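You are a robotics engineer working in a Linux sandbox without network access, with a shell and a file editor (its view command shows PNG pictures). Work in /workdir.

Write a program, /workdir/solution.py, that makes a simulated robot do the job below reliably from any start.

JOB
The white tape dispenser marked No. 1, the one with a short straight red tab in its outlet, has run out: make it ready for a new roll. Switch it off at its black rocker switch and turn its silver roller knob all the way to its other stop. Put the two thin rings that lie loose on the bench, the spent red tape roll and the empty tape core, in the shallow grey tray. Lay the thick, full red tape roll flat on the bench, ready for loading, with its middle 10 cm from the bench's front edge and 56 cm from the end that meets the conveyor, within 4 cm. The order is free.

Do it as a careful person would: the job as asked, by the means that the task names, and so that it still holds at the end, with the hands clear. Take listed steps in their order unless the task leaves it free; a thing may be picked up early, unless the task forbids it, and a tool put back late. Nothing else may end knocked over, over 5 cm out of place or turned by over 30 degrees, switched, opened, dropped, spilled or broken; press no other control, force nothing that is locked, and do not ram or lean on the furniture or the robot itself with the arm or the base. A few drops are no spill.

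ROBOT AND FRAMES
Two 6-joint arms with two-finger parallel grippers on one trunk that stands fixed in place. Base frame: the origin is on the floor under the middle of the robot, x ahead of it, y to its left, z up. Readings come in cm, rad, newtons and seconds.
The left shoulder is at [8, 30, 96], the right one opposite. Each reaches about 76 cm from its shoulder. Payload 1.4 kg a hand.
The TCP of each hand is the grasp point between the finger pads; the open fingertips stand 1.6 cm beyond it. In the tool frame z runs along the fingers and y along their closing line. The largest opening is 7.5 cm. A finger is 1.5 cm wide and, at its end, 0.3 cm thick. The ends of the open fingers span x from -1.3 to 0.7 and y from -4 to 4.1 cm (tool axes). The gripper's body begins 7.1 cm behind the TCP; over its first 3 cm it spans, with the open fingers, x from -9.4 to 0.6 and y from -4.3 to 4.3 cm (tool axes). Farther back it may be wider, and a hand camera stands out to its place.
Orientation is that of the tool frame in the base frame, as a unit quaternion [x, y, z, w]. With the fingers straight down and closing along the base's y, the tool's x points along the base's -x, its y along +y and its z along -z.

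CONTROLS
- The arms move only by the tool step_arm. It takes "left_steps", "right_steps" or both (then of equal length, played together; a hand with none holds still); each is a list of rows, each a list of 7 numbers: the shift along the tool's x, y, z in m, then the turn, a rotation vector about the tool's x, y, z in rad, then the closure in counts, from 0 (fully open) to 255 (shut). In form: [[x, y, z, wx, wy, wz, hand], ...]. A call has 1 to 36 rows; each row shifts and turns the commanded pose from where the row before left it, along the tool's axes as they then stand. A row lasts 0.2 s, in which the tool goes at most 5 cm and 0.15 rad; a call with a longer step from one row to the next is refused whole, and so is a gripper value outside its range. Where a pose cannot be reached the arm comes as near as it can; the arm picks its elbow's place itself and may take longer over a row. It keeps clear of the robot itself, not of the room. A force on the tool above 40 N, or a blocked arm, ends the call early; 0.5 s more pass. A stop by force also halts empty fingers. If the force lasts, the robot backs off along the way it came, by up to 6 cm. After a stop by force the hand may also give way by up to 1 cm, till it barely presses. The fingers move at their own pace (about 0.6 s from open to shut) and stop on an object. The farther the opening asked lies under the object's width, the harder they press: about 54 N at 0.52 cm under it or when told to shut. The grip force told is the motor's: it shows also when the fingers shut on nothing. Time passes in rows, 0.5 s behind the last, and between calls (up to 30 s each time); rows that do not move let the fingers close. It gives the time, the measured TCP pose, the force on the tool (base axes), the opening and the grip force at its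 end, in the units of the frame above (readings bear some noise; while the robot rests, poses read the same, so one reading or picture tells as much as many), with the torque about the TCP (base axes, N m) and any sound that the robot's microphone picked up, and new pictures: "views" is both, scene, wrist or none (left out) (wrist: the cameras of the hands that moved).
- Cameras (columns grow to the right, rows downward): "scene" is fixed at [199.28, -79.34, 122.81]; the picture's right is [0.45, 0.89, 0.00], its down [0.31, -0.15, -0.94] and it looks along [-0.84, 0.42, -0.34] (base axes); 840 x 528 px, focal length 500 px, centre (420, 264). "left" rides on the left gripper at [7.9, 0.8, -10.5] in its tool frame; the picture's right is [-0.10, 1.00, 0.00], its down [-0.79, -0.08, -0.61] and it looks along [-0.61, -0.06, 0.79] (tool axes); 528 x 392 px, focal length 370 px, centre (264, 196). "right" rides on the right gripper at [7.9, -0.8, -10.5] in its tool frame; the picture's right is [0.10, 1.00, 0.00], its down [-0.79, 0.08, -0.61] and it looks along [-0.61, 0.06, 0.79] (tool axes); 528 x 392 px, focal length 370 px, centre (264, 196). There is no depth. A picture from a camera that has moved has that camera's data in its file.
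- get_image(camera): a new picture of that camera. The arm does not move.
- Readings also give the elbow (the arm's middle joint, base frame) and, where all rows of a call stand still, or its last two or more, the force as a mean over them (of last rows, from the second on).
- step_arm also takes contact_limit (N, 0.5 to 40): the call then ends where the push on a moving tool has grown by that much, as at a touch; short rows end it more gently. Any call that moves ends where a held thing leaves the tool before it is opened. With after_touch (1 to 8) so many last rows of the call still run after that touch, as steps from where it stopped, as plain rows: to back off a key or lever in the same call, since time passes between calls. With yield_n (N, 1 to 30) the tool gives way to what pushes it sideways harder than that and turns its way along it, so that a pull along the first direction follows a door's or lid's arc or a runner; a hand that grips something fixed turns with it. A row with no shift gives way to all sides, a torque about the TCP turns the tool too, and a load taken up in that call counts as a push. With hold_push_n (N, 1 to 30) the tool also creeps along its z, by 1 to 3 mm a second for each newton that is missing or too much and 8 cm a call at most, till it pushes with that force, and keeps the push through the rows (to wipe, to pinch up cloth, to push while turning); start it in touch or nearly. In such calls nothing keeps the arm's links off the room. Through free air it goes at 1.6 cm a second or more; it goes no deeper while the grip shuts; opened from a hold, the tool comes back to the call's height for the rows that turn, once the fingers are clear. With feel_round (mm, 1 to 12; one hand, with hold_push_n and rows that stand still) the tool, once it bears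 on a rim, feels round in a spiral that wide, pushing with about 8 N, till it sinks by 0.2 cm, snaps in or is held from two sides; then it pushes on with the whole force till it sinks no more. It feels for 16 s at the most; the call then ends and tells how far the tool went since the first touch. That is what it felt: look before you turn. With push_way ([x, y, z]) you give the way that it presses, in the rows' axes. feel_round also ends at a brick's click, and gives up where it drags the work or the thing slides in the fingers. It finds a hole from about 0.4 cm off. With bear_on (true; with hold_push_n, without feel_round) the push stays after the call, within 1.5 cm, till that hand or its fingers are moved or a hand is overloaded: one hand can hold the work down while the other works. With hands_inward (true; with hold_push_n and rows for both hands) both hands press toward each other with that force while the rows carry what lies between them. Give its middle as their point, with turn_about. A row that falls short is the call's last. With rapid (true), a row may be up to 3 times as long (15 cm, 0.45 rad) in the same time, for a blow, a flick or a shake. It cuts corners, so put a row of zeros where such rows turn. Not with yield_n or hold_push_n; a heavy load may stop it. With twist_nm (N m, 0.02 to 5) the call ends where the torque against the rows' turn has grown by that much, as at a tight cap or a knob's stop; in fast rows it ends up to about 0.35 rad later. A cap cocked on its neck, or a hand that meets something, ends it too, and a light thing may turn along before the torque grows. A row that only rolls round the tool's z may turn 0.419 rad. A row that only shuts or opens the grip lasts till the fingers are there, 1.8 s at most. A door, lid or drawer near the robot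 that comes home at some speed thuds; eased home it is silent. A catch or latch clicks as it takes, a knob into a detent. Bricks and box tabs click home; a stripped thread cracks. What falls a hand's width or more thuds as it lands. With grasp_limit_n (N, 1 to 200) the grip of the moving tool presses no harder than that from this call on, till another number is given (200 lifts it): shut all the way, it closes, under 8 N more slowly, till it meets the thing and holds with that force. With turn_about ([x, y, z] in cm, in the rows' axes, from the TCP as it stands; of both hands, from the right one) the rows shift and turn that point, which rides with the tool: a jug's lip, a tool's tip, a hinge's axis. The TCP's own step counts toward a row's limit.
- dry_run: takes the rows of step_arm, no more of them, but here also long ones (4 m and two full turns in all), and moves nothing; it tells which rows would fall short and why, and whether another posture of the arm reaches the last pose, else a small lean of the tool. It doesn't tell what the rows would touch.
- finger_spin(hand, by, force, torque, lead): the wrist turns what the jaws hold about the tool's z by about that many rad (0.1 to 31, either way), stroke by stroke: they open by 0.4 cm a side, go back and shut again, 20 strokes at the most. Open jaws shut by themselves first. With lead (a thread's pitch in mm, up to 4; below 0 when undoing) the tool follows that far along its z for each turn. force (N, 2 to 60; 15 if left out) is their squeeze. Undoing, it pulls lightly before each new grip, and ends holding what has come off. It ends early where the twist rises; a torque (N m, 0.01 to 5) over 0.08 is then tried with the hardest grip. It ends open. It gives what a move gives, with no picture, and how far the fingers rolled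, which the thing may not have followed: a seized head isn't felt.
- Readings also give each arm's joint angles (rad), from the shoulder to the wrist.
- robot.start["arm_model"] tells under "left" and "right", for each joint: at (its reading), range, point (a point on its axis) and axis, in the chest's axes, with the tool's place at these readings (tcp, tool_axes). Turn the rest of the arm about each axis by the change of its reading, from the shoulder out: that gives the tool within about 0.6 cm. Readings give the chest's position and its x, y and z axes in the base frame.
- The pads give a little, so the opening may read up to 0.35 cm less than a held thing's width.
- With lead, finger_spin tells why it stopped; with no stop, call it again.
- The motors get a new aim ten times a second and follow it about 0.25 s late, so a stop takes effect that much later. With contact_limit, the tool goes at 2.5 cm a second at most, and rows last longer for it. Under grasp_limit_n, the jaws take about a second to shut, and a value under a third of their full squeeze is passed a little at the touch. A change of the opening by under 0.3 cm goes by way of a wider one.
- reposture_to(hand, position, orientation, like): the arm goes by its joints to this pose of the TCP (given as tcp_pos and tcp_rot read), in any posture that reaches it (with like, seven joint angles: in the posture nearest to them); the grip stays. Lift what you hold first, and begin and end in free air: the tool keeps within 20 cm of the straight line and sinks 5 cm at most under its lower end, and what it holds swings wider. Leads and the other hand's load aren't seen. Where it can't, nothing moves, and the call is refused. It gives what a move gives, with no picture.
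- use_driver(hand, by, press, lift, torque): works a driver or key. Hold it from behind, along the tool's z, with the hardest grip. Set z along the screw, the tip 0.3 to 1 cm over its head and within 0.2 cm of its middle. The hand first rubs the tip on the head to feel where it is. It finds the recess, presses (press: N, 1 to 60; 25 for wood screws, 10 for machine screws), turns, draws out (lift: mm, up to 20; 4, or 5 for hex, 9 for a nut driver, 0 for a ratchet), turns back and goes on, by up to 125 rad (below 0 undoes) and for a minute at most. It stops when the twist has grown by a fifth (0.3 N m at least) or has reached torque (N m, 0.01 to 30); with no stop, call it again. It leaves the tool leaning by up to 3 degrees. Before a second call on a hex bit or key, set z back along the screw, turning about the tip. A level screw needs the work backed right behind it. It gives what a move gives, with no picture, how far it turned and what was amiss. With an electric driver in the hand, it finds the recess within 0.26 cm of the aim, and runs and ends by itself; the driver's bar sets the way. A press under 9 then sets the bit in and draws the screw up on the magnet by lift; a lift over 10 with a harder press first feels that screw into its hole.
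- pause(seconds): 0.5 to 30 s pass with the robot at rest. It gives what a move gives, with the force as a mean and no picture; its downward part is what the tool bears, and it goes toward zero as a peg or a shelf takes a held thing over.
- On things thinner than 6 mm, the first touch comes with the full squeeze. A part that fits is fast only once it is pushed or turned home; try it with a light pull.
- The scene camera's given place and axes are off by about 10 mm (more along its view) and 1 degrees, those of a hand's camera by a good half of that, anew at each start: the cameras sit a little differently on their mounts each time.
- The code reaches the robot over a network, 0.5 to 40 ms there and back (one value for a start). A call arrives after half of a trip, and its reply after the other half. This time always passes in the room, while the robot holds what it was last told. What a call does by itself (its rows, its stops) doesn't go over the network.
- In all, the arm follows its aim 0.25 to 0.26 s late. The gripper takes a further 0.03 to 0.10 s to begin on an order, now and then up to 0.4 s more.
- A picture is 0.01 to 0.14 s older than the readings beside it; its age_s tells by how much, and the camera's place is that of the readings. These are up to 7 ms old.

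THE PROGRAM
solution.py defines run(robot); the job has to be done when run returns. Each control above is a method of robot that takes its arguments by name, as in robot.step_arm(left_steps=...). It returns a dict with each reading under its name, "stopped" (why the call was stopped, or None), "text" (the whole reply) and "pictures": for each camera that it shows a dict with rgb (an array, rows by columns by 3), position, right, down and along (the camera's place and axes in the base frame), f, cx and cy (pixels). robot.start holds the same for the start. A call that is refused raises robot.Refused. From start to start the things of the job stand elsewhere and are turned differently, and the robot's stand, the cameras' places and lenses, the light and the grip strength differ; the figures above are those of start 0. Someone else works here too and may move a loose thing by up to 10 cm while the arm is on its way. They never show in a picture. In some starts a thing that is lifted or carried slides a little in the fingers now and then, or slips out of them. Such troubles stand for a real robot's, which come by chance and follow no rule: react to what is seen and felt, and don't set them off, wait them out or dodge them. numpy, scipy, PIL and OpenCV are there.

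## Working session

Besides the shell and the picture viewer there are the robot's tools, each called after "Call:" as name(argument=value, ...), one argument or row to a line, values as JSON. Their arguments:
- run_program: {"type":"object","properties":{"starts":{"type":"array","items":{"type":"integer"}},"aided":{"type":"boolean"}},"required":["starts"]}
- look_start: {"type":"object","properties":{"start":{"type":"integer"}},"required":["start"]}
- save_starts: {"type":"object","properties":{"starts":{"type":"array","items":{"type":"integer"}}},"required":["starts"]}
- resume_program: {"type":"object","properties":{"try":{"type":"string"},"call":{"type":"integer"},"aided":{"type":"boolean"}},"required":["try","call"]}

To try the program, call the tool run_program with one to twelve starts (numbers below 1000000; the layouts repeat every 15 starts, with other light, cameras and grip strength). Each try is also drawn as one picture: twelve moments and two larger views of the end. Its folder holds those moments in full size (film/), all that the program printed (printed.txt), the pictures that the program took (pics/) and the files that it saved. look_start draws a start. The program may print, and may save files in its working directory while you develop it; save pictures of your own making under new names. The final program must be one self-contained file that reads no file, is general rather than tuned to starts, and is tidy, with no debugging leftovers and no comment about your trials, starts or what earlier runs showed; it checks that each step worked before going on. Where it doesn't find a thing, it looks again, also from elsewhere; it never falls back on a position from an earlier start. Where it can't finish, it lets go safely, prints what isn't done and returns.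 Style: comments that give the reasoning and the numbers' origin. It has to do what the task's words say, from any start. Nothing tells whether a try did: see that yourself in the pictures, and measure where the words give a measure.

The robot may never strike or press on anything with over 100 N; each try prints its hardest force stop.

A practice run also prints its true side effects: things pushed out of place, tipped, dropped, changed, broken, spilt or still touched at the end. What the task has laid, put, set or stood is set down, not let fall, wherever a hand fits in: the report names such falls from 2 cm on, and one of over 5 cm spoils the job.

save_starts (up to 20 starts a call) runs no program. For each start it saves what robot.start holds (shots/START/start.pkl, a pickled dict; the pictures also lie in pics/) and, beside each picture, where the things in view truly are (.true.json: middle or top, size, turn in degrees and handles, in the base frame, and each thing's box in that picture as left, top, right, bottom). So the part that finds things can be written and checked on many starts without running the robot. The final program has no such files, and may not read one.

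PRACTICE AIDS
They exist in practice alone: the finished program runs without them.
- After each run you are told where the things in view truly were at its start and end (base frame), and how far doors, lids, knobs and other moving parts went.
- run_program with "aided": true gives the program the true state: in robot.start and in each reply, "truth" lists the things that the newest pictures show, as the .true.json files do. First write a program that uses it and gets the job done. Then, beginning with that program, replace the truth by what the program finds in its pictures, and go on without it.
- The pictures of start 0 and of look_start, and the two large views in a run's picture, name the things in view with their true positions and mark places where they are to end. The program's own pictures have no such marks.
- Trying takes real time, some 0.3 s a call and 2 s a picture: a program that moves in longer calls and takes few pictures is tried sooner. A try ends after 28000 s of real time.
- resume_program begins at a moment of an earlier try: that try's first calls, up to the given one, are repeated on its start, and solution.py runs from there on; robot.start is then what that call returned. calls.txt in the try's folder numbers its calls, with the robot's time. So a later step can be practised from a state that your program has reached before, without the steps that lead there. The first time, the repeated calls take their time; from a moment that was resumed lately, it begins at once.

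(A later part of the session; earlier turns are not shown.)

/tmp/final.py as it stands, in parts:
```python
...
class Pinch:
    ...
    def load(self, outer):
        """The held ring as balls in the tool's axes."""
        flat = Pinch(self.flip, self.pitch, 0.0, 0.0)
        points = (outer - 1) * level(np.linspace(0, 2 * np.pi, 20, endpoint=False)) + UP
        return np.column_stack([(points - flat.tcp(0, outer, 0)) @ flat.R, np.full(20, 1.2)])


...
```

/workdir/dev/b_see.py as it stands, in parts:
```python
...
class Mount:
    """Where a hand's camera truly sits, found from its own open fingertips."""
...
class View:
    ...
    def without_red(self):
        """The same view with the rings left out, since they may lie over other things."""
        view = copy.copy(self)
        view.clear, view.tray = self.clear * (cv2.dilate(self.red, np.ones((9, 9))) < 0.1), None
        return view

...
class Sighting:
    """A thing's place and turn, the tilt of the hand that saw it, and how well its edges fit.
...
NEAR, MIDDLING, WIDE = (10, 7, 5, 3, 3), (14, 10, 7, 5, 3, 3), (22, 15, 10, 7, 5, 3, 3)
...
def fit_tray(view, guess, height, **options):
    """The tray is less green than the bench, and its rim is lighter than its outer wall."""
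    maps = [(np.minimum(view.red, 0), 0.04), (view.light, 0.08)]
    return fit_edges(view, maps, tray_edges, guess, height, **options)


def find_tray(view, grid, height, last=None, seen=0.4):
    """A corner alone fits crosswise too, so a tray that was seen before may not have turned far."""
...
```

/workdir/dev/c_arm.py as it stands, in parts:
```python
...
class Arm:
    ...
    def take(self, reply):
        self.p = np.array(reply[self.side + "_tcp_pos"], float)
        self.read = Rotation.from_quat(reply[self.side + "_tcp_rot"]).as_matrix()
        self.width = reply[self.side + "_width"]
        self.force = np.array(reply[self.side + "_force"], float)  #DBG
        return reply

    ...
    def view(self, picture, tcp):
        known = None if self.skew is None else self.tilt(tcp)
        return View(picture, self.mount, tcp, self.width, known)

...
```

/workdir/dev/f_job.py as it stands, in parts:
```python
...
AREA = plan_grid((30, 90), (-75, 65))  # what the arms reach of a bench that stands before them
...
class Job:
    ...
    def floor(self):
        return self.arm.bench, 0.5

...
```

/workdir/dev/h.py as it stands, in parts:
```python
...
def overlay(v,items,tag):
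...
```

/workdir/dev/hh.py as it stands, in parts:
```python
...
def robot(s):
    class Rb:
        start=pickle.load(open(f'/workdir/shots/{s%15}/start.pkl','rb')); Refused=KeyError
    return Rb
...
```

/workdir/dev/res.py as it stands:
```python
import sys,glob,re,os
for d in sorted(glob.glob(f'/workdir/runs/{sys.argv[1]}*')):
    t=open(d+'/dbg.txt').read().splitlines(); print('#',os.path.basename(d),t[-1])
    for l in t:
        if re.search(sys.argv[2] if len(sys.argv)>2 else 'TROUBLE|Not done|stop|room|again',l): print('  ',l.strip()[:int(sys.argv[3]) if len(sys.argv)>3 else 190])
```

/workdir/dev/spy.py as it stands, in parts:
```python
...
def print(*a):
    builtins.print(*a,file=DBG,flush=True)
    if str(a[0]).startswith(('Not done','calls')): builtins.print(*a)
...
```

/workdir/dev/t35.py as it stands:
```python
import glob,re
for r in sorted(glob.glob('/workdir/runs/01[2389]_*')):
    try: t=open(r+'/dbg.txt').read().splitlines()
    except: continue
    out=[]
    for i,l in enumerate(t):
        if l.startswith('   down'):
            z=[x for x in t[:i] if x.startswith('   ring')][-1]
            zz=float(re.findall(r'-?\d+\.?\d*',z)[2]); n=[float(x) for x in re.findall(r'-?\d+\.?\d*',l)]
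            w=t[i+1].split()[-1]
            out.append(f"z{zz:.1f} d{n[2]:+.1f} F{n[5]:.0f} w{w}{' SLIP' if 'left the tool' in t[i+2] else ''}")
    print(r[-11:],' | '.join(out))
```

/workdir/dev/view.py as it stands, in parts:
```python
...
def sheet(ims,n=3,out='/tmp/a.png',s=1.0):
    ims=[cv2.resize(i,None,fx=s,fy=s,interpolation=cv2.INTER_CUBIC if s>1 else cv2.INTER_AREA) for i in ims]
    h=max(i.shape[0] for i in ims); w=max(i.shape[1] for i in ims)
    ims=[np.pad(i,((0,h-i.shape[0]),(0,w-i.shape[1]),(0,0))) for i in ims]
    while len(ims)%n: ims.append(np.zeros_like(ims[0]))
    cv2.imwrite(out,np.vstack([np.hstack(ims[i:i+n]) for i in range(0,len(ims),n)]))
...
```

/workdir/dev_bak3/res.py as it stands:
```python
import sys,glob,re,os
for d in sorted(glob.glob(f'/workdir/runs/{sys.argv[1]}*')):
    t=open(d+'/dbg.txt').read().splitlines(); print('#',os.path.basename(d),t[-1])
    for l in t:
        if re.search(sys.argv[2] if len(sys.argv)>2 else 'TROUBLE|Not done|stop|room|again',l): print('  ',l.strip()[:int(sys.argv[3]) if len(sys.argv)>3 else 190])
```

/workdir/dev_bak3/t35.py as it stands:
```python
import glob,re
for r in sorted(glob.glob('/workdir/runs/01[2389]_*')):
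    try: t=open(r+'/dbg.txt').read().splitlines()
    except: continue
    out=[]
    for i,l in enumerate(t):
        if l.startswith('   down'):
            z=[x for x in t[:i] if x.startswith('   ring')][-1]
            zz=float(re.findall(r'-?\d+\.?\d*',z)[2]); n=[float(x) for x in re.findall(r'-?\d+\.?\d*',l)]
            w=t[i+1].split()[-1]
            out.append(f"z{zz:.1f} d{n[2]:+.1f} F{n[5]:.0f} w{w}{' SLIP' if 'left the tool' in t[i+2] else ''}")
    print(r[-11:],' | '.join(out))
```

Call:
run_program(
  starts=[62,63,66,67,68,69,70,71],
)

```text
start 62: the program ran to its end; ended at 284 s after 190 calls; force stops 0; side effects: none; picture: runs/020_start62/film.png
truly, at the start (base frame, cm): first dispenser roller knob middle [50.8, -20.3, 94.6], turned to 70.0 degrees (shut -70.0, open 70.0); spent tape roll middle [54.5, -4.0, 79.0], turned -90.0 degrees; waste tray middle [65.0, 14.0, 80.5], turned -90.0 degrees; empty tape core middle [65.0, -4.0, 79.0], turned -90.0 degrees; tape roll middle [54.3, 39.9, 79.0], turned 97.0 degrees; bench dispenser corner top [103.0, -7.0, 78.0], turned -90.0 degrees; tape tab middle [46.1, -20.9, 85.9], its own corners [[43.0, -20.3, 85.6], [43.3, -22.3, 85.6], [49.2, -21.5, 86.0], [48.9, -19.5, 86.0]], 100% lying open; short tape strip middle [47.5, -34.9, 78.8], its own corners [[55.5, -32.9, 74.6], [55.7, -34.9, 74.6], [51.0, -35.5, 86.0], [50.8, -33.5, 86.0]], 56% lying open; second dispenser roller knob middle [52.6, -34.3, 94.6], turned to 70.0 degrees (shut -70.0, open 70.0); tape scrap middle [50.5, -44.9, 78.0], its own corners [[48.3, -43.5, 78.1], [47.9, -45.2, 78.1], [52.7, -46.3, 78.0], [53.1, -44.5, 78.0]], 100% lying open; first tape dispenser middle [58.3, -20.9, 85.7], turned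 -82.0 degrees; second tape dispenser middle [60.1, -34.9, 85.7], turned -82.0 degrees; cable clip box middle [76.5, 35.4, 86.4], turned -89.0 degrees; second dispenser mode switch middle [66.6, -38.3, 93.9], turned to -7.0 degrees (shut -7.0, open 7.0); cloudy plastic tub middle [76.5, 35.5, 83.5], turned -90.0 degrees; first dispenser reel hub middle [66.5, -18.8, 91.0], turned to 0.0 degrees (shut 0.0, open 360.0)
truly, at the end (base frame, cm): first dispenser power switch middle [51.2, -26.1, 93.9], turned to -7.0 degrees (shut -7.0, open 7.0); first dispenser roller knob middle [50.8, -20.3, 94.6], turned to -69.9 degrees (shut -70.0, open 70.0); spent tape roll middle [60.9, 13.4, 79.4], turned -54.0 degrees; waste tray middle [64.9, 14.0, 80.5], turned -90.0 degrees; empty tape core middle [71.8, 16.9, 79.4], turned -83.0 degrees; tape roll middle [59.4, -3.1, 79.0], turned 37.0 degrees; bench dispenser corner top [103.0, -7.0, 78.0], turned -90.0 degrees; second dispenser roller knob middle [52.6, -34.3, 94.6], turned to 70.0 degrees (shut -70.0, open 70.0); tape tab middle [46.1, -20.9, 85.9], its own corners [[43.0, -20.3, 85.6], [43.3, -22.3, 85.6], [49.2, -21.5, 86.0], [48.9, -19.5, 86.0]], 100% lying open; first dispenser feed key middle [53.7, -25.7, 93.6], slid to -0.0 (shut 0.0, open 0.2); second dispenser power switch middle [53.0, -40.1, 93.9], turned to 7.0 degrees (shut -7.0, open 7.0); first dispenser tab length key middle [55.6, -25.5, 93.6], slid to -0.0 (shut 0.0, open 0.2); second dispenser feed key middle [55.5, -39.7, 93.6], slid to -0.0 (shut 0.0, open 0.2); first dispenser short length key middle [57.5, -25.2, 93.6], slid to -0.0 (shut 0.0, open 0.2); short tape strip middle [47.5, -34.9, 78.8], its own corners [[55.5, -32.9, 74.6], [55.7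, -34.9, 74.6], [51.0, -35.5, 86.0], [50.8, -33.5, 86.0]], 56% lying open; second dispenser tab length key middle [57.4, -39.5, 93.6], slid to -0.0 (shut 0.0, open 0.2)
truly, parts that move: first dispenser roller knob turns from -70 (shut) to 70 (open) degrees: 70 at the start, -70 to 70 on the way, -69.9 at the end; second dispenser roller knob turns from -70 (shut) to 70 (open) degrees: 70 at the start, 70 to 70 on the way, 70 at the end; second dispenser mode switch turns from -7 (shut) to 7 (open) degrees: -7 at the start, -7 to -7 on the way, -7 at the end; first dispenser reel hub turns from 0 (shut) to 360 (open) degrees: 0 at the start, 0 to 0 on the way, 0 at the end; first dispenser power switch turns from -7 (shut) to 7 (open) degrees: 7 at the start, -7 to 7 on the way, -7 at the end; first dispenser feed key slides from 0 (shut) to 2 (open) mm: -0 at the start, -0 to -0 on the way, -0 at the end; second dispenser power switch turns from -7 (shut) to 7 (open) degrees: 7 at the start, 7 to 7 on the way, 7 at the end; first dispenser tab length key slides from 0 (shut) to 2 (open) mm: -0 at the start, -0 to -0 on the way, -0 at the end
calls 191 time 283.6 real 278 cpu 40

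start 63: the program ran to its end; ended at 278 s after 183 calls; force stops 0; side effects: none; picture: runs/020_start63/film.png
truly, at the start (base frame, cm): first dispenser power switch middle [46.2, -31.1, 93.9], turned to 7.0 degrees (shut -7.0, open 7.0); first dispenser roller knob middle [45.8, -25.3, 94.6], turned to 70.0 degrees (shut -70.0, open 70.0); spent tape roll middle [48.7, -9.7, 79.0], turned 32.0 degrees; waste tray middle [60.0, 9.0, 80.5], turned -90.0 degrees; empty tape core middle [60.0, -9.0, 79.0], turned -90.0 degrees; tape roll middle [54.2, 29.5, 79.0], turned -89.0 degrees; tape tab middle [41.1, -25.9, 85.9], its own corners [[38.0, -25.3, 85.6], [38.3, -27.3, 85.6], [44.2, -26.5, 86.0], [43.9, -24.5, 86.0]], 100% lying open; short tape strip middle [42.5, -39.9, 78.8], its own corners [[50.5, -37.9, 74.6], [50.7, -39.9, 74.6], [46.0, -40.5, 86.0], [45.8, -38.5, 86.0]], 56% lying open; second dispenser roller knob middle [47.6, -39.3, 94.6], turned to 70.0 degrees (shut -70.0, open 70.0); first tape dispenser middle [53.3, -25.9, 85.7], turned -82.0 degrees; second dispenser power switch middle [48.0, -45.1, 93.9], turned to 7.0 degrees (shut -7.0, open 7.0); tape scrap middle [45.5, -49.9, 78.0], its own corners [[43.3, -48.5, 78.1], [42.9, -50.2, 78.1], [47.7, -51.3, 78.0], [48.1, -49.5, 78.0]], 100% lying open; second tape dispenser middle [55.1, -39.9, 85.7], turned -82.0 degrees; first dispenser mode switch middle [59.8, -29.3, 93.9], turned to -7.0 degrees (shut -7.0, open 7.0); first dispenser reel hub middle [61.5, -23.8, 91.0], turned to 0.0 degrees (shut 0.0, open 360.0); cable clip box middle [71.5, 30.4, 86.4], turned -89.0 degrees
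truly, at the end (base frame, cm): first dispenser power switch middle [46.2, -31.0, 93.9], turned to -7.0 degrees (shut -7.0, open 7.0); first dispenser roller knob middle [45.8, -25.3, 94.6], turned to -70.0 degrees (shut -70.0, open 70.0); spent tape roll middle [56.2, 9.0, 79.4], turned 54.0 degrees; waste tray middle [60.6, 8.9, 80.5], turned -90.0 degrees; empty tape core middle [67.4, 13.2, 79.4], turned -84.0 degrees; tape roll middle [53.4, -9.0, 79.0], turned -86.0 degrees; tape tab middle [41.1, -25.9, 85.9], its own corners [[38.0, -25.3, 85.6], [38.3, -27.3, 85.6], [44.2, -26.5, 86.0], [43.9, -24.5, 86.0]], 100% lying open; first dispenser feed key middle [48.7, -30.7, 93.6], slid to -0.0 (shut 0.0, open 0.2); second dispenser roller knob middle [47.6, -39.3, 94.6], turned to 70.0 degrees (shut -70.0, open 70.0); first dispenser tab length key middle [50.6, -30.5, 93.6], slid to -0.0 (shut 0.0, open 0.2); first dispenser short length key middle [52.5, -30.2, 93.6], slid to -0.0 (shut 0.0, open 0.2); second dispenser power switch middle [48.0, -45.1, 93.9], turned to 7.0 degrees (shut -7.0, open 7.0); first dispenser long length key middle [54.4, -30.0, 93.6], slid to -0.0 (shut 0.0, open 0.2); short tape strip middle [42.5, -39.9, 78.8], its own corners [[50.5, -37.9, 74.6], [50.7, -39.9, 74.6], [46.0, -40.5, 86.0], [45.8, -38.5, 86.0]], 56% lying open; first tape dispenser middle [53.3, -25.9, 85.7], turned -82.0 degrees; first dispenser mode switch middle [59.8, -29.2, 93.9], turned to -7.0 degrees (shut -7.0, open 7.0)
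truly, parts that move: first dispenser power switch turns from -7 (shut) to 7 (open) degrees: 7 at the start, -7 to 7 on the way, -7 at the end; first dispenser roller knob turns from -70 (shut) to 70 (open) degrees: 70 at the start, -70 to 70 on the way, -70 at the end; second dispenser roller knob turns from -70 (shut) to 70 (open) degrees: 70 at the start, 70 to 70 on the way, 70 at the end; second dispenser power switch turns from -7 (shut) to 7 (open) degrees: 7 at the start, 7 to 7 on the way, 7 at the end; first dispenser mode switch turns from -7 (shut) to 7 (open) degrees: -7 at the start, -7 to -7 on the way, -7 at the end; first dispenser reel hub turns from 0 (shut) to 360 (open) degrees: 0 at the start, 0 to 0 on the way, 0 at the end; first dispenser feed key slides from 0 (shut) to 2 (open) mm: -0 at the start, -0 to -0 on the way, -0 at the end; first dispenser tab length key slides from 0 (shut) to 2 (open) mm: -0 at the start, -0 to -0 on the way, -0 at the end
calls 184 time 278.3 real 274 cpu 42

start 66: the program ran to its end; ended at 285 s after 187 calls; force stops 0; side effects: none; picture: runs/020_start66/film.png
truly, at the start (base frame, cm): first dispenser roller knob middle [50.8, -20.3, 94.6], turned to 70.0 degrees (shut -70.0, open 70.0); spent tape roll middle [54.5, -4.0, 79.0], turned -90.0 degrees; waste tray middle [65.0, 14.0, 80.5], turned -90.0 degrees; empty tape core middle [65.0, -4.0, 79.0], turned -90.0 degrees; tape roll middle [54.6, 33.6, 79.0], turned 173.0 degrees; bench dispenser corner top [103.0, -7.0, 78.0], turned -90.0 degrees; short tape strip middle [47.5, -34.9, 78.8], its own corners [[55.5, -32.9, 74.6], [55.7, -34.9, 74.6], [51.0, -35.5, 86.0], [50.8, -33.5, 86.0]], 56% lying open; second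 dispenser roller knob middle [52.6, -34.3, 94.6], turned to 70.0 degrees (shut -70.0, open 70.0); tape scrap middle [50.5, -44.9, 78.0], its own corners [[48.3, -43.5, 78.1], [47.9, -45.2, 78.1], [52.7, -46.3, 78.0], [53.1, -44.5, 78.0]], 100% lying open; first tape dispenser middle [58.3, -20.9, 85.7], turned -82.0 degrees; tape scrap middle [50.1, -49.6, 78.0], its own corners [[48.4, -49.1, 78.0], [48.9, -51.0, 78.0], [51.9, -50.1, 78.0], [51.3, -48.2, 78.0]], 100% lying open; second tape dispenser middle [60.1, -34.9, 85.7], turned -82.0 degrees; first dispenser mode switch middle [64.8, -24.3, 93.9], turned to -7.0 degrees (shut -7.0, open 7.0); cable clip box middle [76.5, 35.4, 86.4], turned -89.0 degrees; second dispenser mode switch middle [66.6, -38.3, 93.9], turned to -7.0 degrees (shut -7.0, open 7.0); cable clip box middle [76.5, 35.6, 83.2], turned -91.0 degrees
truly, at the end (base frame, cm): first dispenser power switch middle [51.2, -26.1, 93.9], turned to -7.0 degrees (shut -7.0, open 7.0); first dispenser roller knob middle [50.8, -20.3, 94.6], turned to -69.9 degrees (shut -70.0, open 70.0); spent tape roll middle [62.0, 17.3, 79.4], turned -98.0 degrees; waste tray middle [65.2, 13.8, 80.5], turned -90.0 degrees; empty tape core middle [71.7, 17.1, 79.4], turned -69.0 degrees; tape roll middle [58.8, -3.0, 79.0], turned 149.0 degrees; bench dispenser corner top [103.0, -7.0, 78.0], turned -90.0 degrees; second dispenser roller knob middle [52.6, -34.3, 94.6], turned to 70.0 degrees (shut -70.0, open 70.0); tape tab middle [46.1, -20.9, 85.9], its own corners [[43.0, -20.3, 85.6], [43.3, -22.3, 85.6], [49.2, -21.5, 86.0], [48.9, -19.5, 86.0]], 100% lying open; first dispenser feed key middle [53.7, -25.7, 93.6], slid to -0.0 (shut 0.0, open 0.2);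 first dispenser tab length key middle [55.6, -25.5, 93.6], slid to -0.0 (shut 0.0, open 0.2); second dispenser feed key middle [55.5, -39.7, 93.6], slid to -0.0 (shut 0.0, open 0.2); first dispenser short length key middle [57.5, -25.2, 93.6], slid to -0.0 (shut 0.0, open 0.2); short tape strip middle [47.5, -34.9, 78.8], its own corners [[55.5, -32.9, 74.6], [55.7, -34.9, 74.6], [51.0, -35.5, 86.0], [50.8, -33.5, 86.0]], 56% lying open; second dispenser tab length key middle [57.4, -39.5, 93.6], slid to -0.0 (shut 0.0, open 0.2); first dispenser long length key middle [59.4, -25.0, 93.6], slid to -0.0 (shut 0.0, open 0.2)
truly, parts that move: first dispenser roller knob turns from -70 (shut) to 70 (open) degrees: 70 at the start, -70 to 70 on the way, -69.9 at the end; second dispenser roller knob turns from -70 (shut) to 70 (open) degrees: 70 at the start, 70 to 70 on the way, 70 at the end; first dispenser mode switch turns from -7 (shut) to 7 (open) degrees: -7 at the start, -7 to -7 on the way, -7 at the end; second dispenser mode switch turns from -7 (shut) to 7 (open) degrees: -7 at the start, -7 to -7 on the way, -7 at the end; first dispenser power switch turns from -7 (shut) to 7 (open) degrees: 7 at the start, -7 to 7 on the way, -7 at the end; first dispenser feed key slides from 0 (shut) to 2 (open) mm: -0 at the start, -0 to -0 on the way, -0 at the end; second dispenser power switch turns from -7 (shut) to 7 (open) degrees: 7 at the start, 7 to 7 on the way, 7 at the end; first dispenser tab length key slides from 0 (shut) to 2 (open) mm: -0 at the start, -0 to -0 on the way, -0 at the end
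calls 188 time 284.7 real 285 cpu 43

start 67: the program ran to its end; ended at 289 s after 190 calls; force stops 0; side effects: none; picture: runs/020_start67/film.png
truly, at the start (base frame, cm): first dispenser power switch middle [51.2, -31.1, 93.9], turned to 7.0 degrees (shut -7.0, open 7.0); first dispenser roller knob middle [50.8, -25.3, 94.6], turned to 70.0 degrees (shut -70.0, open 70.0); spent tape roll middle [53.0, -9.1, 79.0], turned -10.0 degrees; waste tray middle [65.0, 9.0, 80.5], turned -90.0 degrees; empty tape core middle [65.0, -9.0, 79.0], turned -90.0 degrees; tape roll middle [56.7, 31.2, 79.0], turned -175.0 degrees; tape tab middle [46.1, -25.9, 85.9], its own corners [[43.0, -25.3, 85.6], [43.3, -27.3, 85.6], [49.2, -26.5, 86.0], [48.9, -24.5, 86.0]], 100% lying open; second dispenser roller knob middle [52.6, -39.3, 94.6], turned to 70.0 degrees (shut -70.0, open 70.0); second dispenser power switch middle [53.0, -45.1, 93.9], turned to 7.0 degrees (shut -7.0, open 7.0); first tape dispenser middle [58.3, -25.9, 85.7], turned -82.0 degrees; tape scrap middle [50.5, -49.9, 78.0], its own corners [[48.3, -48.5, 78.1], [47.9, -50.2, 78.1], [52.7, -51.3, 78.0], [53.1, -49.5, 78.0]], 100% lying open; second tape dispenser middle [60.1, -39.9, 85.7], turned -82.0 degrees; first dispenser mode switch middle [64.8, -29.3, 93.9], turned to -7.0 degrees (shut -7.0, open 7.0); first dispenser reel hub middle [66.5, -23.8, 91.0], turned to 0.0 degrees (shut 0.0, open 360.0); cable clip box middle [76.5, 30.4, 86.4], turned -89.0 degrees; cable clip box middle [76.5, 30.6, 83.2], turned -91.0 degrees
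truly, at the end (base frame, cm): first dispenser power switch middle [51.2, -31.1, 93.9], turned to -7.0 degrees (shut -7.0, open 7.0); first dispenser roller knob middle [50.8, -25.3, 94.6], turned to -70.0 degrees (shut -70.0, open 70.0); spent tape roll middle [59.7, 8.8, 79.4], turned 52.0 degrees; waste tray middle [65.1, 8.4, 80.5], turned -89.0 degrees; empty tape core middle [70.8, 12.7, 79.4], turned -84.0 degrees; tape roll middle [59.3, -10.0, 79.0], turned 129.0 degrees; tape tab middle [46.1, -25.9, 85.9], its own corners [[43.0, -25.3, 85.6], [43.3, -27.3, 85.6], [49.2, -26.5, 86.0], [48.9, -24.5, 86.0]], 100% lying open; second dispenser roller knob middle [52.6, -39.3, 94.6], turned to 70.0 degrees (shut -70.0, open 70.0); first dispenser feed key middle [53.7, -30.7, 93.6], slid to -0.0 (shut 0.0, open 0.2); first dispenser tab length key middle [55.6, -30.5, 93.6], slid to -0.0 (shut 0.0, open 0.2); second dispenser power switch middle [53.0, -45.1, 93.9], turned to 7.0 degrees (shut -7.0, open 7.0); first dispenser short length key middle [57.5, -30.2, 93.6], slid to -0.0 (shut 0.0, open 0.2); short tape strip middle [47.5, -39.9, 78.8], its own corners [[55.5, -37.9, 74.6], [55.7, -39.9, 74.6], [51.0, -40.5, 86.0], [50.8, -38.5, 86.0]], 56% lying open; first dispenser long length key middle [59.4, -30.0, 93.6], slid to -0.0 (shut 0.0, open 0.2); first tape dispenser middle [58.3, -25.9, 85.7], turned -82.0 degrees; first dispenser mode switch middle [64.8, -29.2, 93.9], turned to -7.0 degrees (shut -7.0, open 7.0)
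truly, parts that move: first dispenser power switch turns from -7 (shut) to 7 (open) degrees: 7 at the start, -7 to 7 on the way, -7 at the end; first dispenser roller knob turns from -70 (shut) to 70 (open) degrees: 70 at the start, -70 to 70 on the way, -70 at the end; second dispenser roller knob turns from -70 (shut) to 70 (open) degrees: 70 at the start, 70 to 70 on the way, 70 at the end; second dispenser power switch turns from -7 (shut) to 7 (open) degrees: 7 at the start, 7 to 7 on the way, 7 at the end; first dispenser mode switch turns from -7 (shut) to 7 (open) degrees: -7 at the start, -7 to -7 on the way, -7 at the end; first dispenser reel hub turns from 0 (shut) to 360 (open) degrees: 0 at the start, 0 to 0 on the way, 0 at the end; first dispenser feed key slides from 0 (shut) to 2 (open) mm: -0 at the start, -0 to -0 on the way, -0 at the end; first dispenser tab length key slides from 0 (shut) to 2 (open) mm: -0 at the start, -0 to -0 on the way, -0 at the end
calls 191 time 289.4 real 278 cpu 41

start 68: the program ran to its end; ended at 288 s after 187 calls; force stops 0; side effects: none; picture: runs/020_start68/film.png
truly, at the start (base frame, cm): first dispenser power switch middle [56.2, -21.1, 93.9], turned to 7.0 degrees (shut -7.0, open 7.0); first dispenser roller knob middle [55.8, -15.3, 94.6], turned to 70.0 degrees (shut -70.0, open 70.0); spent tape roll middle [58.7, 1.7, 79.0], turned -77.0 degrees; waste tray middle [72.9, 18.6, 80.5], turned 92.0 degrees; empty tape core middle [70.0, 1.0, 79.0], turned -90.0 degrees; tape roll middle [63.0, 37.0, 79.0], turned -90.0 degrees; bench dispenser corner top [108.0, -2.0, 78.0], turned -90.0 degrees; short tape strip middle [52.5, -29.9, 78.8], its own corners [[60.5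, -27.9, 74.6], [60.7, -29.9, 74.6], [56.0, -30.5, 86.0], [55.8, -28.5, 86.0]], 56% lying open; second dispenser roller knob middle [57.6, -29.3, 94.6], turned to 70.0 degrees (shut -70.0, open 70.0); second dispenser power switch middle [58.0, -35.1, 93.9], turned to 7.0 degrees (shut -7.0, open 7.0); tape scrap middle [55.5, -39.9, 78.0], its own corners [[53.3, -38.5, 78.1], [52.9, -40.2, 78.1], [57.7, -41.3, 78.0], [58.1, -39.5, 78.0]], 100% lying open; tape scrap middle [55.1, -44.6, 78.0], its own corners [[53.4, -44.1, 78.0], [53.9, -46.0, 78.0], [56.9, -45.1, 78.0], [56.3, -43.2, 78.0]], 100% lying open; tape scrap middle [55.2, -47.1, 77.8], its own corners [[53.8, -46.7, 77.0], [53.8, -48.7, 77.3], [57.4, -47.4, 78.0], [56.7, -45.5, 78.0]], 100% lying open; second tape dispenser middle [65.1, -29.9, 85.7], turned -82.0 degrees; first tape dispenser middle [63.3, -15.9, 85.7], turned -82.0 degrees; tape scrap middle [62.5, -49.2, 78.0], its own corners [[60.7, -48.9, 78.2], [61.3, -50.6, 78.2], [64.4, -49.4, 78.0], [63.7, -47.7, 78.0]], 100% lying open
truly, at the end (base frame, cm): first dispenser power switch middle [56.2, -21.1, 93.9], turned to -7.0 degrees (shut -7.0, open 7.0); first dispenser roller knob middle [55.8, -15.3, 94.6], turned to -70.0 degrees (shut -70.0, open 70.0); spent tape roll middle [65.5, 13.6, 79.4], turned -111.0 degrees; waste tray middle [73.0, 18.5, 80.5], turned 92.0 degrees; empty tape core middle [70.9, 21.7, 79.4], turned -61.0 degrees; tape roll middle [63.6, 0.8, 79.0], turned -94.0 degrees; bench dispenser corner top [108.0, -2.0, 78.0], turned -90.0 degrees; second dispenser roller knob middle [57.6, -29.3, 94.6], turned to 70.0 degrees (shut -70.0, open 70.0); second dispenser power switch middle [58.0, -35.1, 93.9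], turned to 7.0 degrees (shut -7.0, open 7.0); tape tab middle [51.1, -15.9, 85.9], its own corners [[48.0, -15.3, 85.6], [48.3, -17.3, 85.6], [54.2, -16.5, 86.0], [53.9, -14.5, 86.0]], 100% lying open; first dispenser feed key middle [58.7, -20.7, 93.6], slid to -0.0 (shut 0.0, open 0.2); second dispenser feed key middle [60.5, -34.7, 93.6], slid to -0.0 (shut 0.0, open 0.2); short tape strip middle [52.5, -29.9, 78.8], its own corners [[60.5, -27.9, 74.6], [60.7, -29.9, 74.6], [56.0, -30.5, 86.0], [55.8, -28.5, 86.0]], 56% lying open; first dispenser tab length key middle [60.6, -20.5, 93.6], slid to -0.0 (shut 0.0, open 0.2); second dispenser tab length key middle [62.4, -34.5, 93.6], slid to -0.0 (shut 0.0, open 0.2); first dispenser short length key middle [62.5, -20.2, 93.6], slid to -0.0 (shut 0.0, open 0.2)
truly, parts that move: first dispenser power switch turns from -7 (shut) to 7 (open) degrees: 7 at the start, -7 to 7 on the way, -7 at the end; first dispenser roller knob turns from -70 (shut) to 70 (open) degrees: 70 at the start, -70 to 70 on the way, -70 at the end; second dispenser roller knob turns from -70 (shut) to 70 (open) degrees: 70 at the start, 70 to 70 on the way, 70 at the end; second dispenser power switch turns from -7 (shut) to 7 (open) degrees: 7 at the start, 7 to 7 on the way, 7 at the end; first dispenser mode switch turns from -7 (shut) to 7 (open) degrees: -7 at the start, -7 to -7 on the way, -7 at the end; first dispenser feed key slides from 0 (shut) to 2 (open) mm: -0 at the start, -0 to -0 on the way, -0 at the end; second dispenser feed key slides from 0 (shut) to 2 (open) mm: -0 at the start, -0 to -0 on the way, -0 at the end; first dispenser tab length key slides from 0 (shut) to 2 (open) mm: -0 at the start, -0 to -0 on the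 way, -0 at the end
calls 188 time 288.5 real 281 cpu 40

start 69: the program ran to its end; ended at 283 s after 188 calls; force stops 0; side effects: none; picture: runs/020_start69/film.png
truly, at the start (base frame, cm): first dispenser roller knob middle [50.8, -15.3, 94.6], turned to 70.0 degrees (shut -70.0, open 70.0); spent tape roll middle [53.1, 0.8, 79.0], turned 77.0 degrees; waste tray middle [65.0, 19.0, 80.5], turned -90.0 degrees; empty tape core middle [65.0, 1.0, 79.0], turned -90.0 degrees; tape roll middle [58.4, 41.3, 79.0], turned 84.0 degrees; bench dispenser corner top [103.0, -2.0, 78.0], turned -90.0 degrees; short tape strip middle [47.5, -29.9, 78.8], its own corners [[55.5, -27.9, 74.6], [55.7, -29.9, 74.6], [51.0, -30.5, 86.0], [50.8, -28.5, 86.0]], 56% lying open; second dispenser roller knob middle [52.6, -29.3, 94.6], turned to 70.0 degrees (shut -70.0, open 70.0); second tape dispenser middle [60.1, -29.9, 85.7], turned -82.0 degrees; first tape dispenser middle [58.3, -15.9, 85.7], turned -82.0 degrees; tape scrap middle [60.7, -47.3, 78.1], its own corners [[57.3, -45.3, 78.0], [56.7, -47.4, 78.0], [64.1, -49.3, 78.0], [64.6, -47.2, 78.0]], 100% lying open; first dispenser mode switch middle [64.8, -19.3, 93.9], turned to -7.0 degrees (shut -7.0, open 7.0); second dispenser mode switch middle [66.6, -33.3, 93.9], turned to -7.0 degrees (shut -7.0, open 7.0); second dispenser reel hub middle [68.3, -27.8, 91.0], turned to 0.1 degrees (shut 0.0, open 360.0); cable clip box middle [76.5, 40.4, 86.4], turned -89.0 degrees; cloudy plastic tub middle [76.5, 40.5, 83.5], turned -90.0 degrees
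truly, at the end (base frame, cm): first dispenser power switch middle [51.2, -21.1, 93.9], turned to -7.0 degrees (shut -7.0, open 7.0); first dispenser roller knob middle [50.8, -15.3, 94.6], turned to -70.0 degrees (shut -70.0, open 70.0); spent tape roll middle [60.9, 17.9, 79.4], turned 116.0 degrees; waste tray middle [65.0, 18.7, 80.5], turned -90.0 degrees; empty tape core middle [71.1, 17.9, 79.4], turned -56.0 degrees; tape roll middle [57.9, 0.4, 79.0], turned 16.0 degrees; bench dispenser corner top [103.0, -2.0, 78.0], turned -90.0 degrees; second dispenser roller knob middle [52.6, -29.3, 94.6], turned to 70.0 degrees (shut -70.0, open 70.0); second dispenser power switch middle [53.0, -35.1, 93.9], turned to 7.0 degrees (shut -7.0, open 7.0); tape tab middle [46.1, -15.9, 85.9], its own corners [[43.0, -15.3, 85.6], [43.3, -17.3, 85.6], [49.2, -16.5, 86.0], [48.9, -14.5, 86.0]], 100% lying open; first dispenser feed key middle [53.7, -20.7, 93.6], slid to -0.0 (shut 0.0, open 0.2); second dispenser feed key middle [55.5, -34.7, 93.6], slid to -0.0 (shut 0.0, open 0.2); first dispenser tab length key middle [55.6, -20.5, 93.6], slid to -0.0 (shut 0.0, open 0.2); second dispenser tab length key middle [57.4, -34.5, 93.6], slid to -0.0 (shut 0.0, open 0.2); short tape strip middle [47.5, -29.9, 78.8], its own corners [[55.5, -27.9, 74.6], [55.7, -29.9, 74.6], [51.0, -30.5, 86.0], [50.8, -28.5, 86.0]], 56% lying open; first dispenser short length key middle [57.5, -20.2, 93.6], slid to -0.0 (shut 0.0, open 0.2)
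truly, parts that move: first dispenser roller knob turns from -70 (shut) to 70 (open) degrees: 70 at the start, -70 to 70 on the way, -70 at the end; second dispenser roller knob turns from -70 (shut) to 70 (open) degrees: 70 at the start, 70 to 70 on the way, 70 at the end; first dispenser mode switch turns from -7 (shut) to 7 (open) degrees: -7 at the start, -7 to -7 on the way, -7 at the end; second dispenser mode switch turns from -7 (shut) to 7 (open) degrees: -7 at the start, -7 to -7 on the way, -7 at the end; second dispenser reel hub turns from 0 (shut) to 360 (open) degrees: 0.1 at the start, 0.1 to 0.1 on the way, 0.1 at the end; first dispenser reel hub turns from 0 (shut) to 360 (open) degrees: 0 at the start, 0 to 0 on the way, 0 at the end; first dispenser power switch turns from -7 (shut) to 7 (open) degrees: 7 at the start, -7 to 7 on the way, -7 at the end; second dispenser power switch turns from -7 (shut) to 7 (open) degrees: 7 at the start, 7 to 7 on the way, 7 at the end
calls 189 time 283.2 real 286 cpu 42

start 70: the program ran to its end; ended at 1471 s after 351 calls; force stops 0; side effects: none; picture: runs/020_start70/film.png
truly, at the start (base frame, cm): first dispenser power switch middle [56.2, -31.1, 93.9], turned to 7.0 degrees (shut -7.0, open 7.0); first dispenser roller knob middle [55.8, -25.3, 94.6], turned to 70.0 degrees (shut -70.0, open 70.0); spent tape roll middle [59.2, -10.7, 79.0], turned 179.0 degrees; waste tray middle [70.0, 9.0, 80.5], turned -90.0 degrees; empty tape core middle [70.4, -8.1, 79.0], turned -78.0 degrees; tape roll middle [63.2, 32.7, 79.0], turned -180.0 degrees; tape tab middle [51.1, -25.9, 85.9], its own corners [[48.0, -25.3, 85.6], [48.3, -27.3, 85.6], [54.2, -26.5, 86.0], [53.9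, -24.5, 86.0]], 100% lying open; short tape strip middle [52.5, -39.9, 78.8], its own corners [[60.5, -37.9, 74.6], [60.7, -39.9, 74.6], [56.0, -40.5, 86.0], [55.8, -38.5, 86.0]], 56% lying open; second dispenser roller knob middle [57.6, -39.3, 94.6], turned to 70.0 degrees (shut -70.0, open 70.0); first tape dispenser middle [63.3, -25.9, 85.7], turned -82.0 degrees; second dispenser power switch middle [58.0, -45.1, 93.9], turned to 7.0 degrees (shut -7.0, open 7.0); tape scrap middle [55.5, -49.9, 78.0], its own corners [[53.3, -48.5, 78.1], [52.9, -50.2, 78.1], [57.7, -51.3, 78.0], [58.1, -49.5, 78.0]], 100% lying open; second tape dispenser middle [65.1, -39.9, 85.7], turned -82.0 degrees; first dispenser reel hub middle [71.5, -23.8, 91.0], turned to 0.0 degrees (shut 0.0, open 360.0); second dispenser reel hub middle [73.3, -37.8, 91.0], turned to 0.1 degrees (shut 0.0, open 360.0); cable clip box middle [81.5, 30.4, 86.4], turned -89.0 degrees
truly, at the end (base frame, cm): first dispenser power switch middle [56.2, -31.0, 93.9], turned to -7.0 degrees (shut -7.0, open 7.0); first dispenser roller knob middle [55.8, -25.3, 94.6], turned to -70.0 degrees (shut -70.0, open 70.0); spent tape roll middle [59.2, -10.7, 79.0], turned 179.0 degrees; waste tray middle [70.0, 9.0, 80.5], turned -90.0 degrees; empty tape core middle [70.4, -8.1, 79.0], turned -78.0 degrees; tape roll middle [63.2, 32.7, 79.0], turned -180.0 degrees; tape tab middle [51.1, -25.9, 85.9], its own corners [[48.0, -25.3, 85.6], [48.3, -27.3, 85.6], [54.2, -26.5, 86.0], [53.9, -24.5, 86.0]], 100% lying open; second dispenser roller knob middle [57.6, -39.3, 94.6], turned to 70.0 degrees (shut -70.0, open 70.0); first dispenser feed key middle [58.7, -30.7, 93.6], slid to -0.0 (shut 0.0, open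 0.2); first dispenser tab length key middle [60.6, -30.5, 93.6], slid to -0.0 (shut 0.0, open 0.2); second dispenser power switch middle [58.0, -45.1, 93.9], turned to 7.0 degrees (shut -7.0, open 7.0); short tape strip middle [52.5, -39.9, 78.8], its own corners [[60.5, -37.9, 74.6], [60.7, -39.9, 74.6], [56.0, -40.5, 86.0], [55.8, -38.5, 86.0]], 56% lying open; first dispenser short length key middle [62.5, -30.2, 93.6], slid to -0.0 (shut 0.0, open 0.2); first dispenser long length key middle [64.4, -30.0, 93.6], slid to -0.0 (shut 0.0, open 0.2); first tape dispenser middle [63.3, -25.9, 85.7], turned -82.0 degrees; tape scrap middle [55.5, -49.9, 78.0], its own corners [[53.3, -48.5, 78.1], [52.9, -50.2, 78.1], [57.7, -51.3, 78.0], [58.1, -49.5, 78.0]], 100% lying open
truly, parts that move: first dispenser power switch turns from -7 (shut) to 7 (open) degrees: 7 at the start, -7 to 7 on the way, -7 at the end; first dispenser roller knob turns from -70 (shut) to 70 (open) degrees: 70 at the start, -70 to 70 on the way, -70 at the end; second dispenser roller knob turns from -70 (shut) to 70 (open) degrees: 70 at the start, 70 to 70 on the way, 70 at the end; second dispenser power switch turns from -7 (shut) to 7 (open) degrees: 7 at the start, 7 to 7 on the way, 7 at the end; first dispenser reel hub turns from 0 (shut) to 360 (open) degrees: 0 at the start, 0 to 0 on the way, 0 at the end; second dispenser reel hub turns from 0 (shut) to 360 (open) degrees: 0.1 at the start, 0.1 to 0.1 on the way, 0.1 at the end; first dispenser feed key slides from 0 (shut) to 2 (open) mm: -0 at the start, -0 to -0 on the way, -0 at the end; first dispenser tab length key slides from 0 (shut) to 2 (open) mm: -0 at the start, -0 to -0 on the way, -0 at the end
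Not done: putting the thin rings in the tray (the tray is not to be seen).
Not done: laying the full roll ready (the tray is not to be seen).
calls 352 time 1470.7 real 1886 cpu 1012

start 71: the program ran to its end; ended at 329 s after 203 calls; force stops 0; side effects: none; picture: runs/020_start71/film.png
truly, at the start (base frame, cm): first dispenser roller knob middle [45.8, -25.3, 94.6], turned to 70.0 degrees (shut -70.0, open 70.0); spent tape roll middle [49.8, -9.5, 79.0], turned -8.0 degrees; waste tray middle [60.0, 9.0, 80.5], turned -90.0 degrees; empty tape core middle [60.0, -9.0, 79.0], turned -90.0 degrees; tape roll middle [52.3, 26.9, 79.0], turned 86.0 degrees; bench dispenser corner top [98.0, -12.0, 78.0], turned -90.0 degrees; tape tab middle [41.1, -25.9, 85.9], its own corners [[38.0, -25.3, 85.6], [38.3, -27.3, 85.6], [44.2, -26.5, 86.0], [43.9, -24.5, 86.0]], 100% lying open; short tape strip middle [42.5, -39.9, 78.8], its own corners [[50.5, -37.9, 74.6], [50.7, -39.9, 74.6], [46.0, -40.5, 86.0], [45.8, -38.5, 86.0]], 56% lying open; second dispenser roller knob middle [47.6, -39.3, 94.6], turned to 70.0 degrees (shut -70.0, open 70.0); first tape dispenser middle [53.3, -25.9, 85.7], turned -82.0 degrees; second tape dispenser middle [55.1, -39.9, 85.7], turned -82.0 degrees; first dispenser mode switch middle [59.8, -29.3, 93.9], turned to -7.0 degrees (shut -7.0, open 7.0); first dispenser reel hub middle [61.5, -23.8, 91.0], turned to 0.0 degrees (shut 0.0, open 360.0); cable clip box middle [71.5, 30.6, 83.2], turned -91.0 degrees; cloudy plastic tub middle [71.5, 30.5, 83.5], turned -90.0 degrees; cable clip box middle [71.5, 30.4, 80.0], turned -89.0 degrees
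truly, at the end (base frame, cm): first dispenser power switch middle [46.2, -31.1, 93.9], turned to -7.0 degrees (shut -7.0, open 7.0); first dispenser roller knob middle [45.8, -25.3, 94.6], turned to -70.0 degrees (shut -70.0, open 70.0); spent tape roll middle [55.7, 8.8, 79.4], turned 9.0 degrees; waste tray middle [60.2, 9.1, 80.5], turned -90.0 degrees; empty tape core middle [67.1, 12.4, 79.4], turned -83.0 degrees; tape roll middle [53.9, -9.7, 79.0], turned 91.0 degrees; bench dispenser corner top [98.0, -12.0, 78.0], turned -90.0 degrees; tape tab middle [41.1, -25.9, 85.9], its own corners [[38.0, -25.3, 85.6], [38.3, -27.3, 85.6], [44.2, -26.5, 86.0], [43.9, -24.5, 86.0]], 100% lying open; first dispenser feed key middle [48.7, -30.7, 93.6], slid to -0.0 (shut 0.0, open 0.2); second dispenser roller knob middle [47.6, -39.3, 94.6], turned to 70.0 degrees (shut -70.0, open 70.0); first dispenser tab length key middle [50.6, -30.5, 93.6], slid to -0.0 (shut 0.0, open 0.2); first dispenser short length key middle [52.5, -30.2, 93.6], slid to -0.0 (shut 0.0, open 0.2); second dispenser power switch middle [48.0, -45.1, 93.9], turned to 7.0 degrees (shut -7.0, open 7.0); first dispenser long length key middle [54.4, -30.0, 93.6], slid to -0.0 (shut 0.0, open 0.2); second dispenser feed key middle [50.5, -44.7, 93.6], slid to -0.0 (shut 0.0, open 0.2); short tape strip middle [42.5, -39.9, 78.8], its own corners [[50.5, -37.9, 74.6], [50.7, -39.9, 74.6], [46.0, -40.5, 86.0], [45.8, -38.5, 86.0]], 56% lying open
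truly, parts that move: first dispenser roller knob turns from -70 (shut) to 70 (open) degrees: 70 at the start, -70 to 70 on the way, -70 at the end; second dispenser roller knob turns from -70 (shut) to 70 (open) degrees: 70 at the start, 70 to 70 on the way, 70 at the end; first dispenser mode switch turns from -7 (shut) to 7 (open) degrees: -7 at the start, -7 to -7 on the way, -7 at the end; first dispenser reel hub turns from 0 (shut) to 360 (open) degrees: 0 at the start, 0 to 0 on the way, 0 at the end; first dispenser power switch turns from -7 (shut) to 7 (open) degrees: 7 at the start, -7 to 7 on the way, -7 at the end; first dispenser feed key slides from 0 (shut) to 2 (open) mm: -0 at the start, -0 to -0 on the way, -0 at the end; first dispenser tab length key slides from 0 (shut) to 2 (open) mm: -0 at the start, -0 to -0 on the way, -0 at the end; first dispenser short length key slides from 0 (shut) to 2 (open) mm: -0 at the start, -0 to -0 on the way, -0 at the end
calls 204 time 328.5 real 324 cpu 58
```

```bash
cd /workdir/dev; sed -i 's/01\[2389\]_/020_/' t35.py; python t35.py; python res.py 020 'TROUBLE|stop|room|again' 120 | uniq | head -30; grep mount ../runs/020_start70/dbg.txt; grep -h "  low" ../runs/020*/dbg.txt | cut -c1-60 | paste - - - ; cat > t36.py <<'E'
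from hh import *
L=load('020_start70'); J=Job(robot(70)); A=J.arm=J.left
ds=[d for d in L if 'left' in d['pictures'] and d['call']!='start']
A.mount=Mount('left',[d['pictures']['left'] for d in ds[:3]]); print(A.mount.offset)
def V(d): A.take(d); return A.view(d['pictures']['left'],A.p)
ims=[]
for d in ds[:6]:
    v=V(d); w=v.without_red(); 
    s=fit_tray(w,Sighting([70,9,78,0,0,0]),J.floor(),reaches=(40,30)+WIDE); print(d['tag'],s.state,round(s.fit,2),round(s.seen,2),[(t.state,t.fit) for t in find_tray(v,AREA,J.floor())])
    ims.append(overlay(v,[(s,tray_edges)],d['tag']))
sheet(ims,3)
E
python t36.py
```

```text
020_start62 z79.3 d-0.3 F6 w0.33 | z79.3 d+0.0 F6 w0.3 | z79.4 d-0.2 F8 w2.55
020_start63 z78.1 d-0.4 F5 w0.34 | z77.6 d+0.0 F3 w0.27 | z77.8 d-0.1 F9 w2.57
020_start66 z79.5 d-0.3 F5 w0.35 | z79.7 d-0.1 F4 w0.3 | z79.4 d-0.2 F10 w2.52
020_start67 z78.9 d-0.5 F4 w0.36 | z78.4 d+0.1 F5 w0.24 | z78.3 d-0.2 F9 w2.53
020_start68 z78.7 d-0.6 F4 w0.37 | z78.7 d-0.0 F5 w0.26 | z78.8 d-0.2 F7 w2.56
020_start69 z79.0 d-0.4 F6 w0.35 | z78.7 d+0.2 F4 w0.26 | z78.8 d-0.1 F6 w2.58
020_start70 
020_start71 z78.8 d-0.2 F7 w0.43 | z78.7 d-0.0 F5 w0.28 | z78.5 d-0.1 F12 w2.56
# 020_start62 calls 191 time 283.6 real 278 cpu 40
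# 020_start63 calls 184 time 278.3 real 274 cpu 42
# 020_start66 calls 188 time 284.7 real 285 cpu 43
# 020_start67 calls 191 time 289.4 real 278 cpu 41
   tray again [65.27  8.84 78.44  0.02 -0.02 -0.01] 0.94 0.33 #102
# 020_start68 calls 188 time 288.5 real 281 cpu 40
# 020_start69 calls 189 time 283.2 real 286 cpu 42
# 020_start70 calls 352 time 1470.7 real 1886 cpu 1012
   TROUBLE the tray is not to be seen #87
   room -0.03403108322595605
   TROUBLE the tray is not to be seen #107
   room -0.08419154076748647
   TROUBLE the tray is not to be seen #127
   room -0.09419795185465318
   TROUBLE the tray is not to be seen #147
   room -0.11137274400522479
   TROUBLE the tray is not to be seen #167
   room -0.14195875346041387
   TROUBLE the tray is not to be seen #187
   room -0.1344773872382432
   TROUBLE the tray is not to be seen #207
   room -0.06947175686170759
   TROUBLE the tray is not to be seen #227
   room -0.1085530317603256
   TROUBLE the tray is not to be seen #247
   room -0.13242449592258287
   TROUBLE the tray is not to be seen #267
   room -0.08631024129299059
   TROUBLE the tray is not to be seen #287
   room -0.07603063035367619
   mount right [ 0.32  0.64 -0.01] (0.89590365, 0.23900459802382557)
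   mount left [  0.32   2.14 -17.23] (3.0773657e-07, 42.226690515092486)
   mount left [  0.32   2.14 -17.23] (3.0773657e-07, 42.226690515092486)
   mount left [  0.32   2.14 -17.23] (3.0773657e-07, 42.226690515092486)
   mount left [  0.32   2.14 -17.23] (3.0773657e-07, 42.226690515092486)
   mount left [  0.32   2.14 -17.23] (3.0773657e-07, 42.226690515092486)
   mount left [  0.32   2.14 -17.23] (3.0773657e-07, 42.226690515092486)
   low [ 0.28 -0.09 -0.25] [-1.2  1.1  1.4] 0.33 #103 	   low [ 0.27 -0.16  0.16] [-5.6  1.8  2.8] 0.29 #141 	   low [ 0.35 -0.28  0.42] [ 1.8 -1.5  2. ] 2.51 #176 
   low [ 0.13  0.01 -0.44] [-1.1  0.8  2.3] 0.36 #100 	   low [ 0.73 -0.18  0.52] [-1.7  1.1  3. ] 0.27 #136 	   low [ 0.28 -0.33  0.01] [-0.8  0.9  1.8] 2.57 #169 
   low [ 0.23 -0.09 -0.54] [ 1.7 -0.7  1.3] 0.35 #103 	   low [ 0.45 -0.15 -0.03] [ 4.  -1.4  2.7] 0.3 #139 	   low [ 0.52 -0.44  0.29] [0.7 0.4 1.5] 2.52 #173 
   low [ 0.12  0.02 -0.58] [ 0.3 -0.4  3.6] 0.33 #107 	   low [ 0.69 -0.22  0.2 ] [12.4 -1.6  2. ] 0.24 #143 	   low [ 0.24 -0.32  0.42] [ 7.  -7.   3.3] 2.53 #176 
   low [ 0.29 -0.07 -0.28] [-4.6  1.3  1.7] 0.37 #101 	   low [ 0.47 -0.06  0.33] [6.3 0.1 4.3] 0.26 #140 	   low [ 0.46 -0.23 -0.1 ] [-3.5  1.8  1.8] 2.56 #173 
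   low [ 0.2  -0.2  -0.31] [ 5.4 -2.4  3.6] 0.36 #102 	   low [ 0.36 -0.05  0.21] [-3.7  1.   3.5] 0.25 #138 	   low [ 0.56 -0.34  0.49] [ 1.5 -0.8  5.2] 2.51 #174 
   low [ 0.25 -0.12 -0.39] [ 0.9 -0.1  2.3] 0.43 #119 	   low [ 0.46 -0.16  0.08] [-4.3  1.3  3.5] 0.28 #155 	   low [ 0.56 -0.52  0.3 ] [-5.9  4.8  2.7] 2.56 #189 
[ 2.    0.95 -2.28]
73clea [70.  9. 78.  0.  0.  0.] 0.0 0.0 []
75clea [70.  9. 78.  0.  0.  0.] 0.0 0.0 []
77clea [70.  9. 78.  0.  0.  0.] 0.0 0.0 []
79clea [70.  9. 78.  0.  0.  0.] 0.0 0.0 []
81clea [70.  9. 78.  0.  0.  0.] 0.0 0.0 []
83clea [70.  9. 78.  0.  0.  0.] 0.0 0.0 []
```

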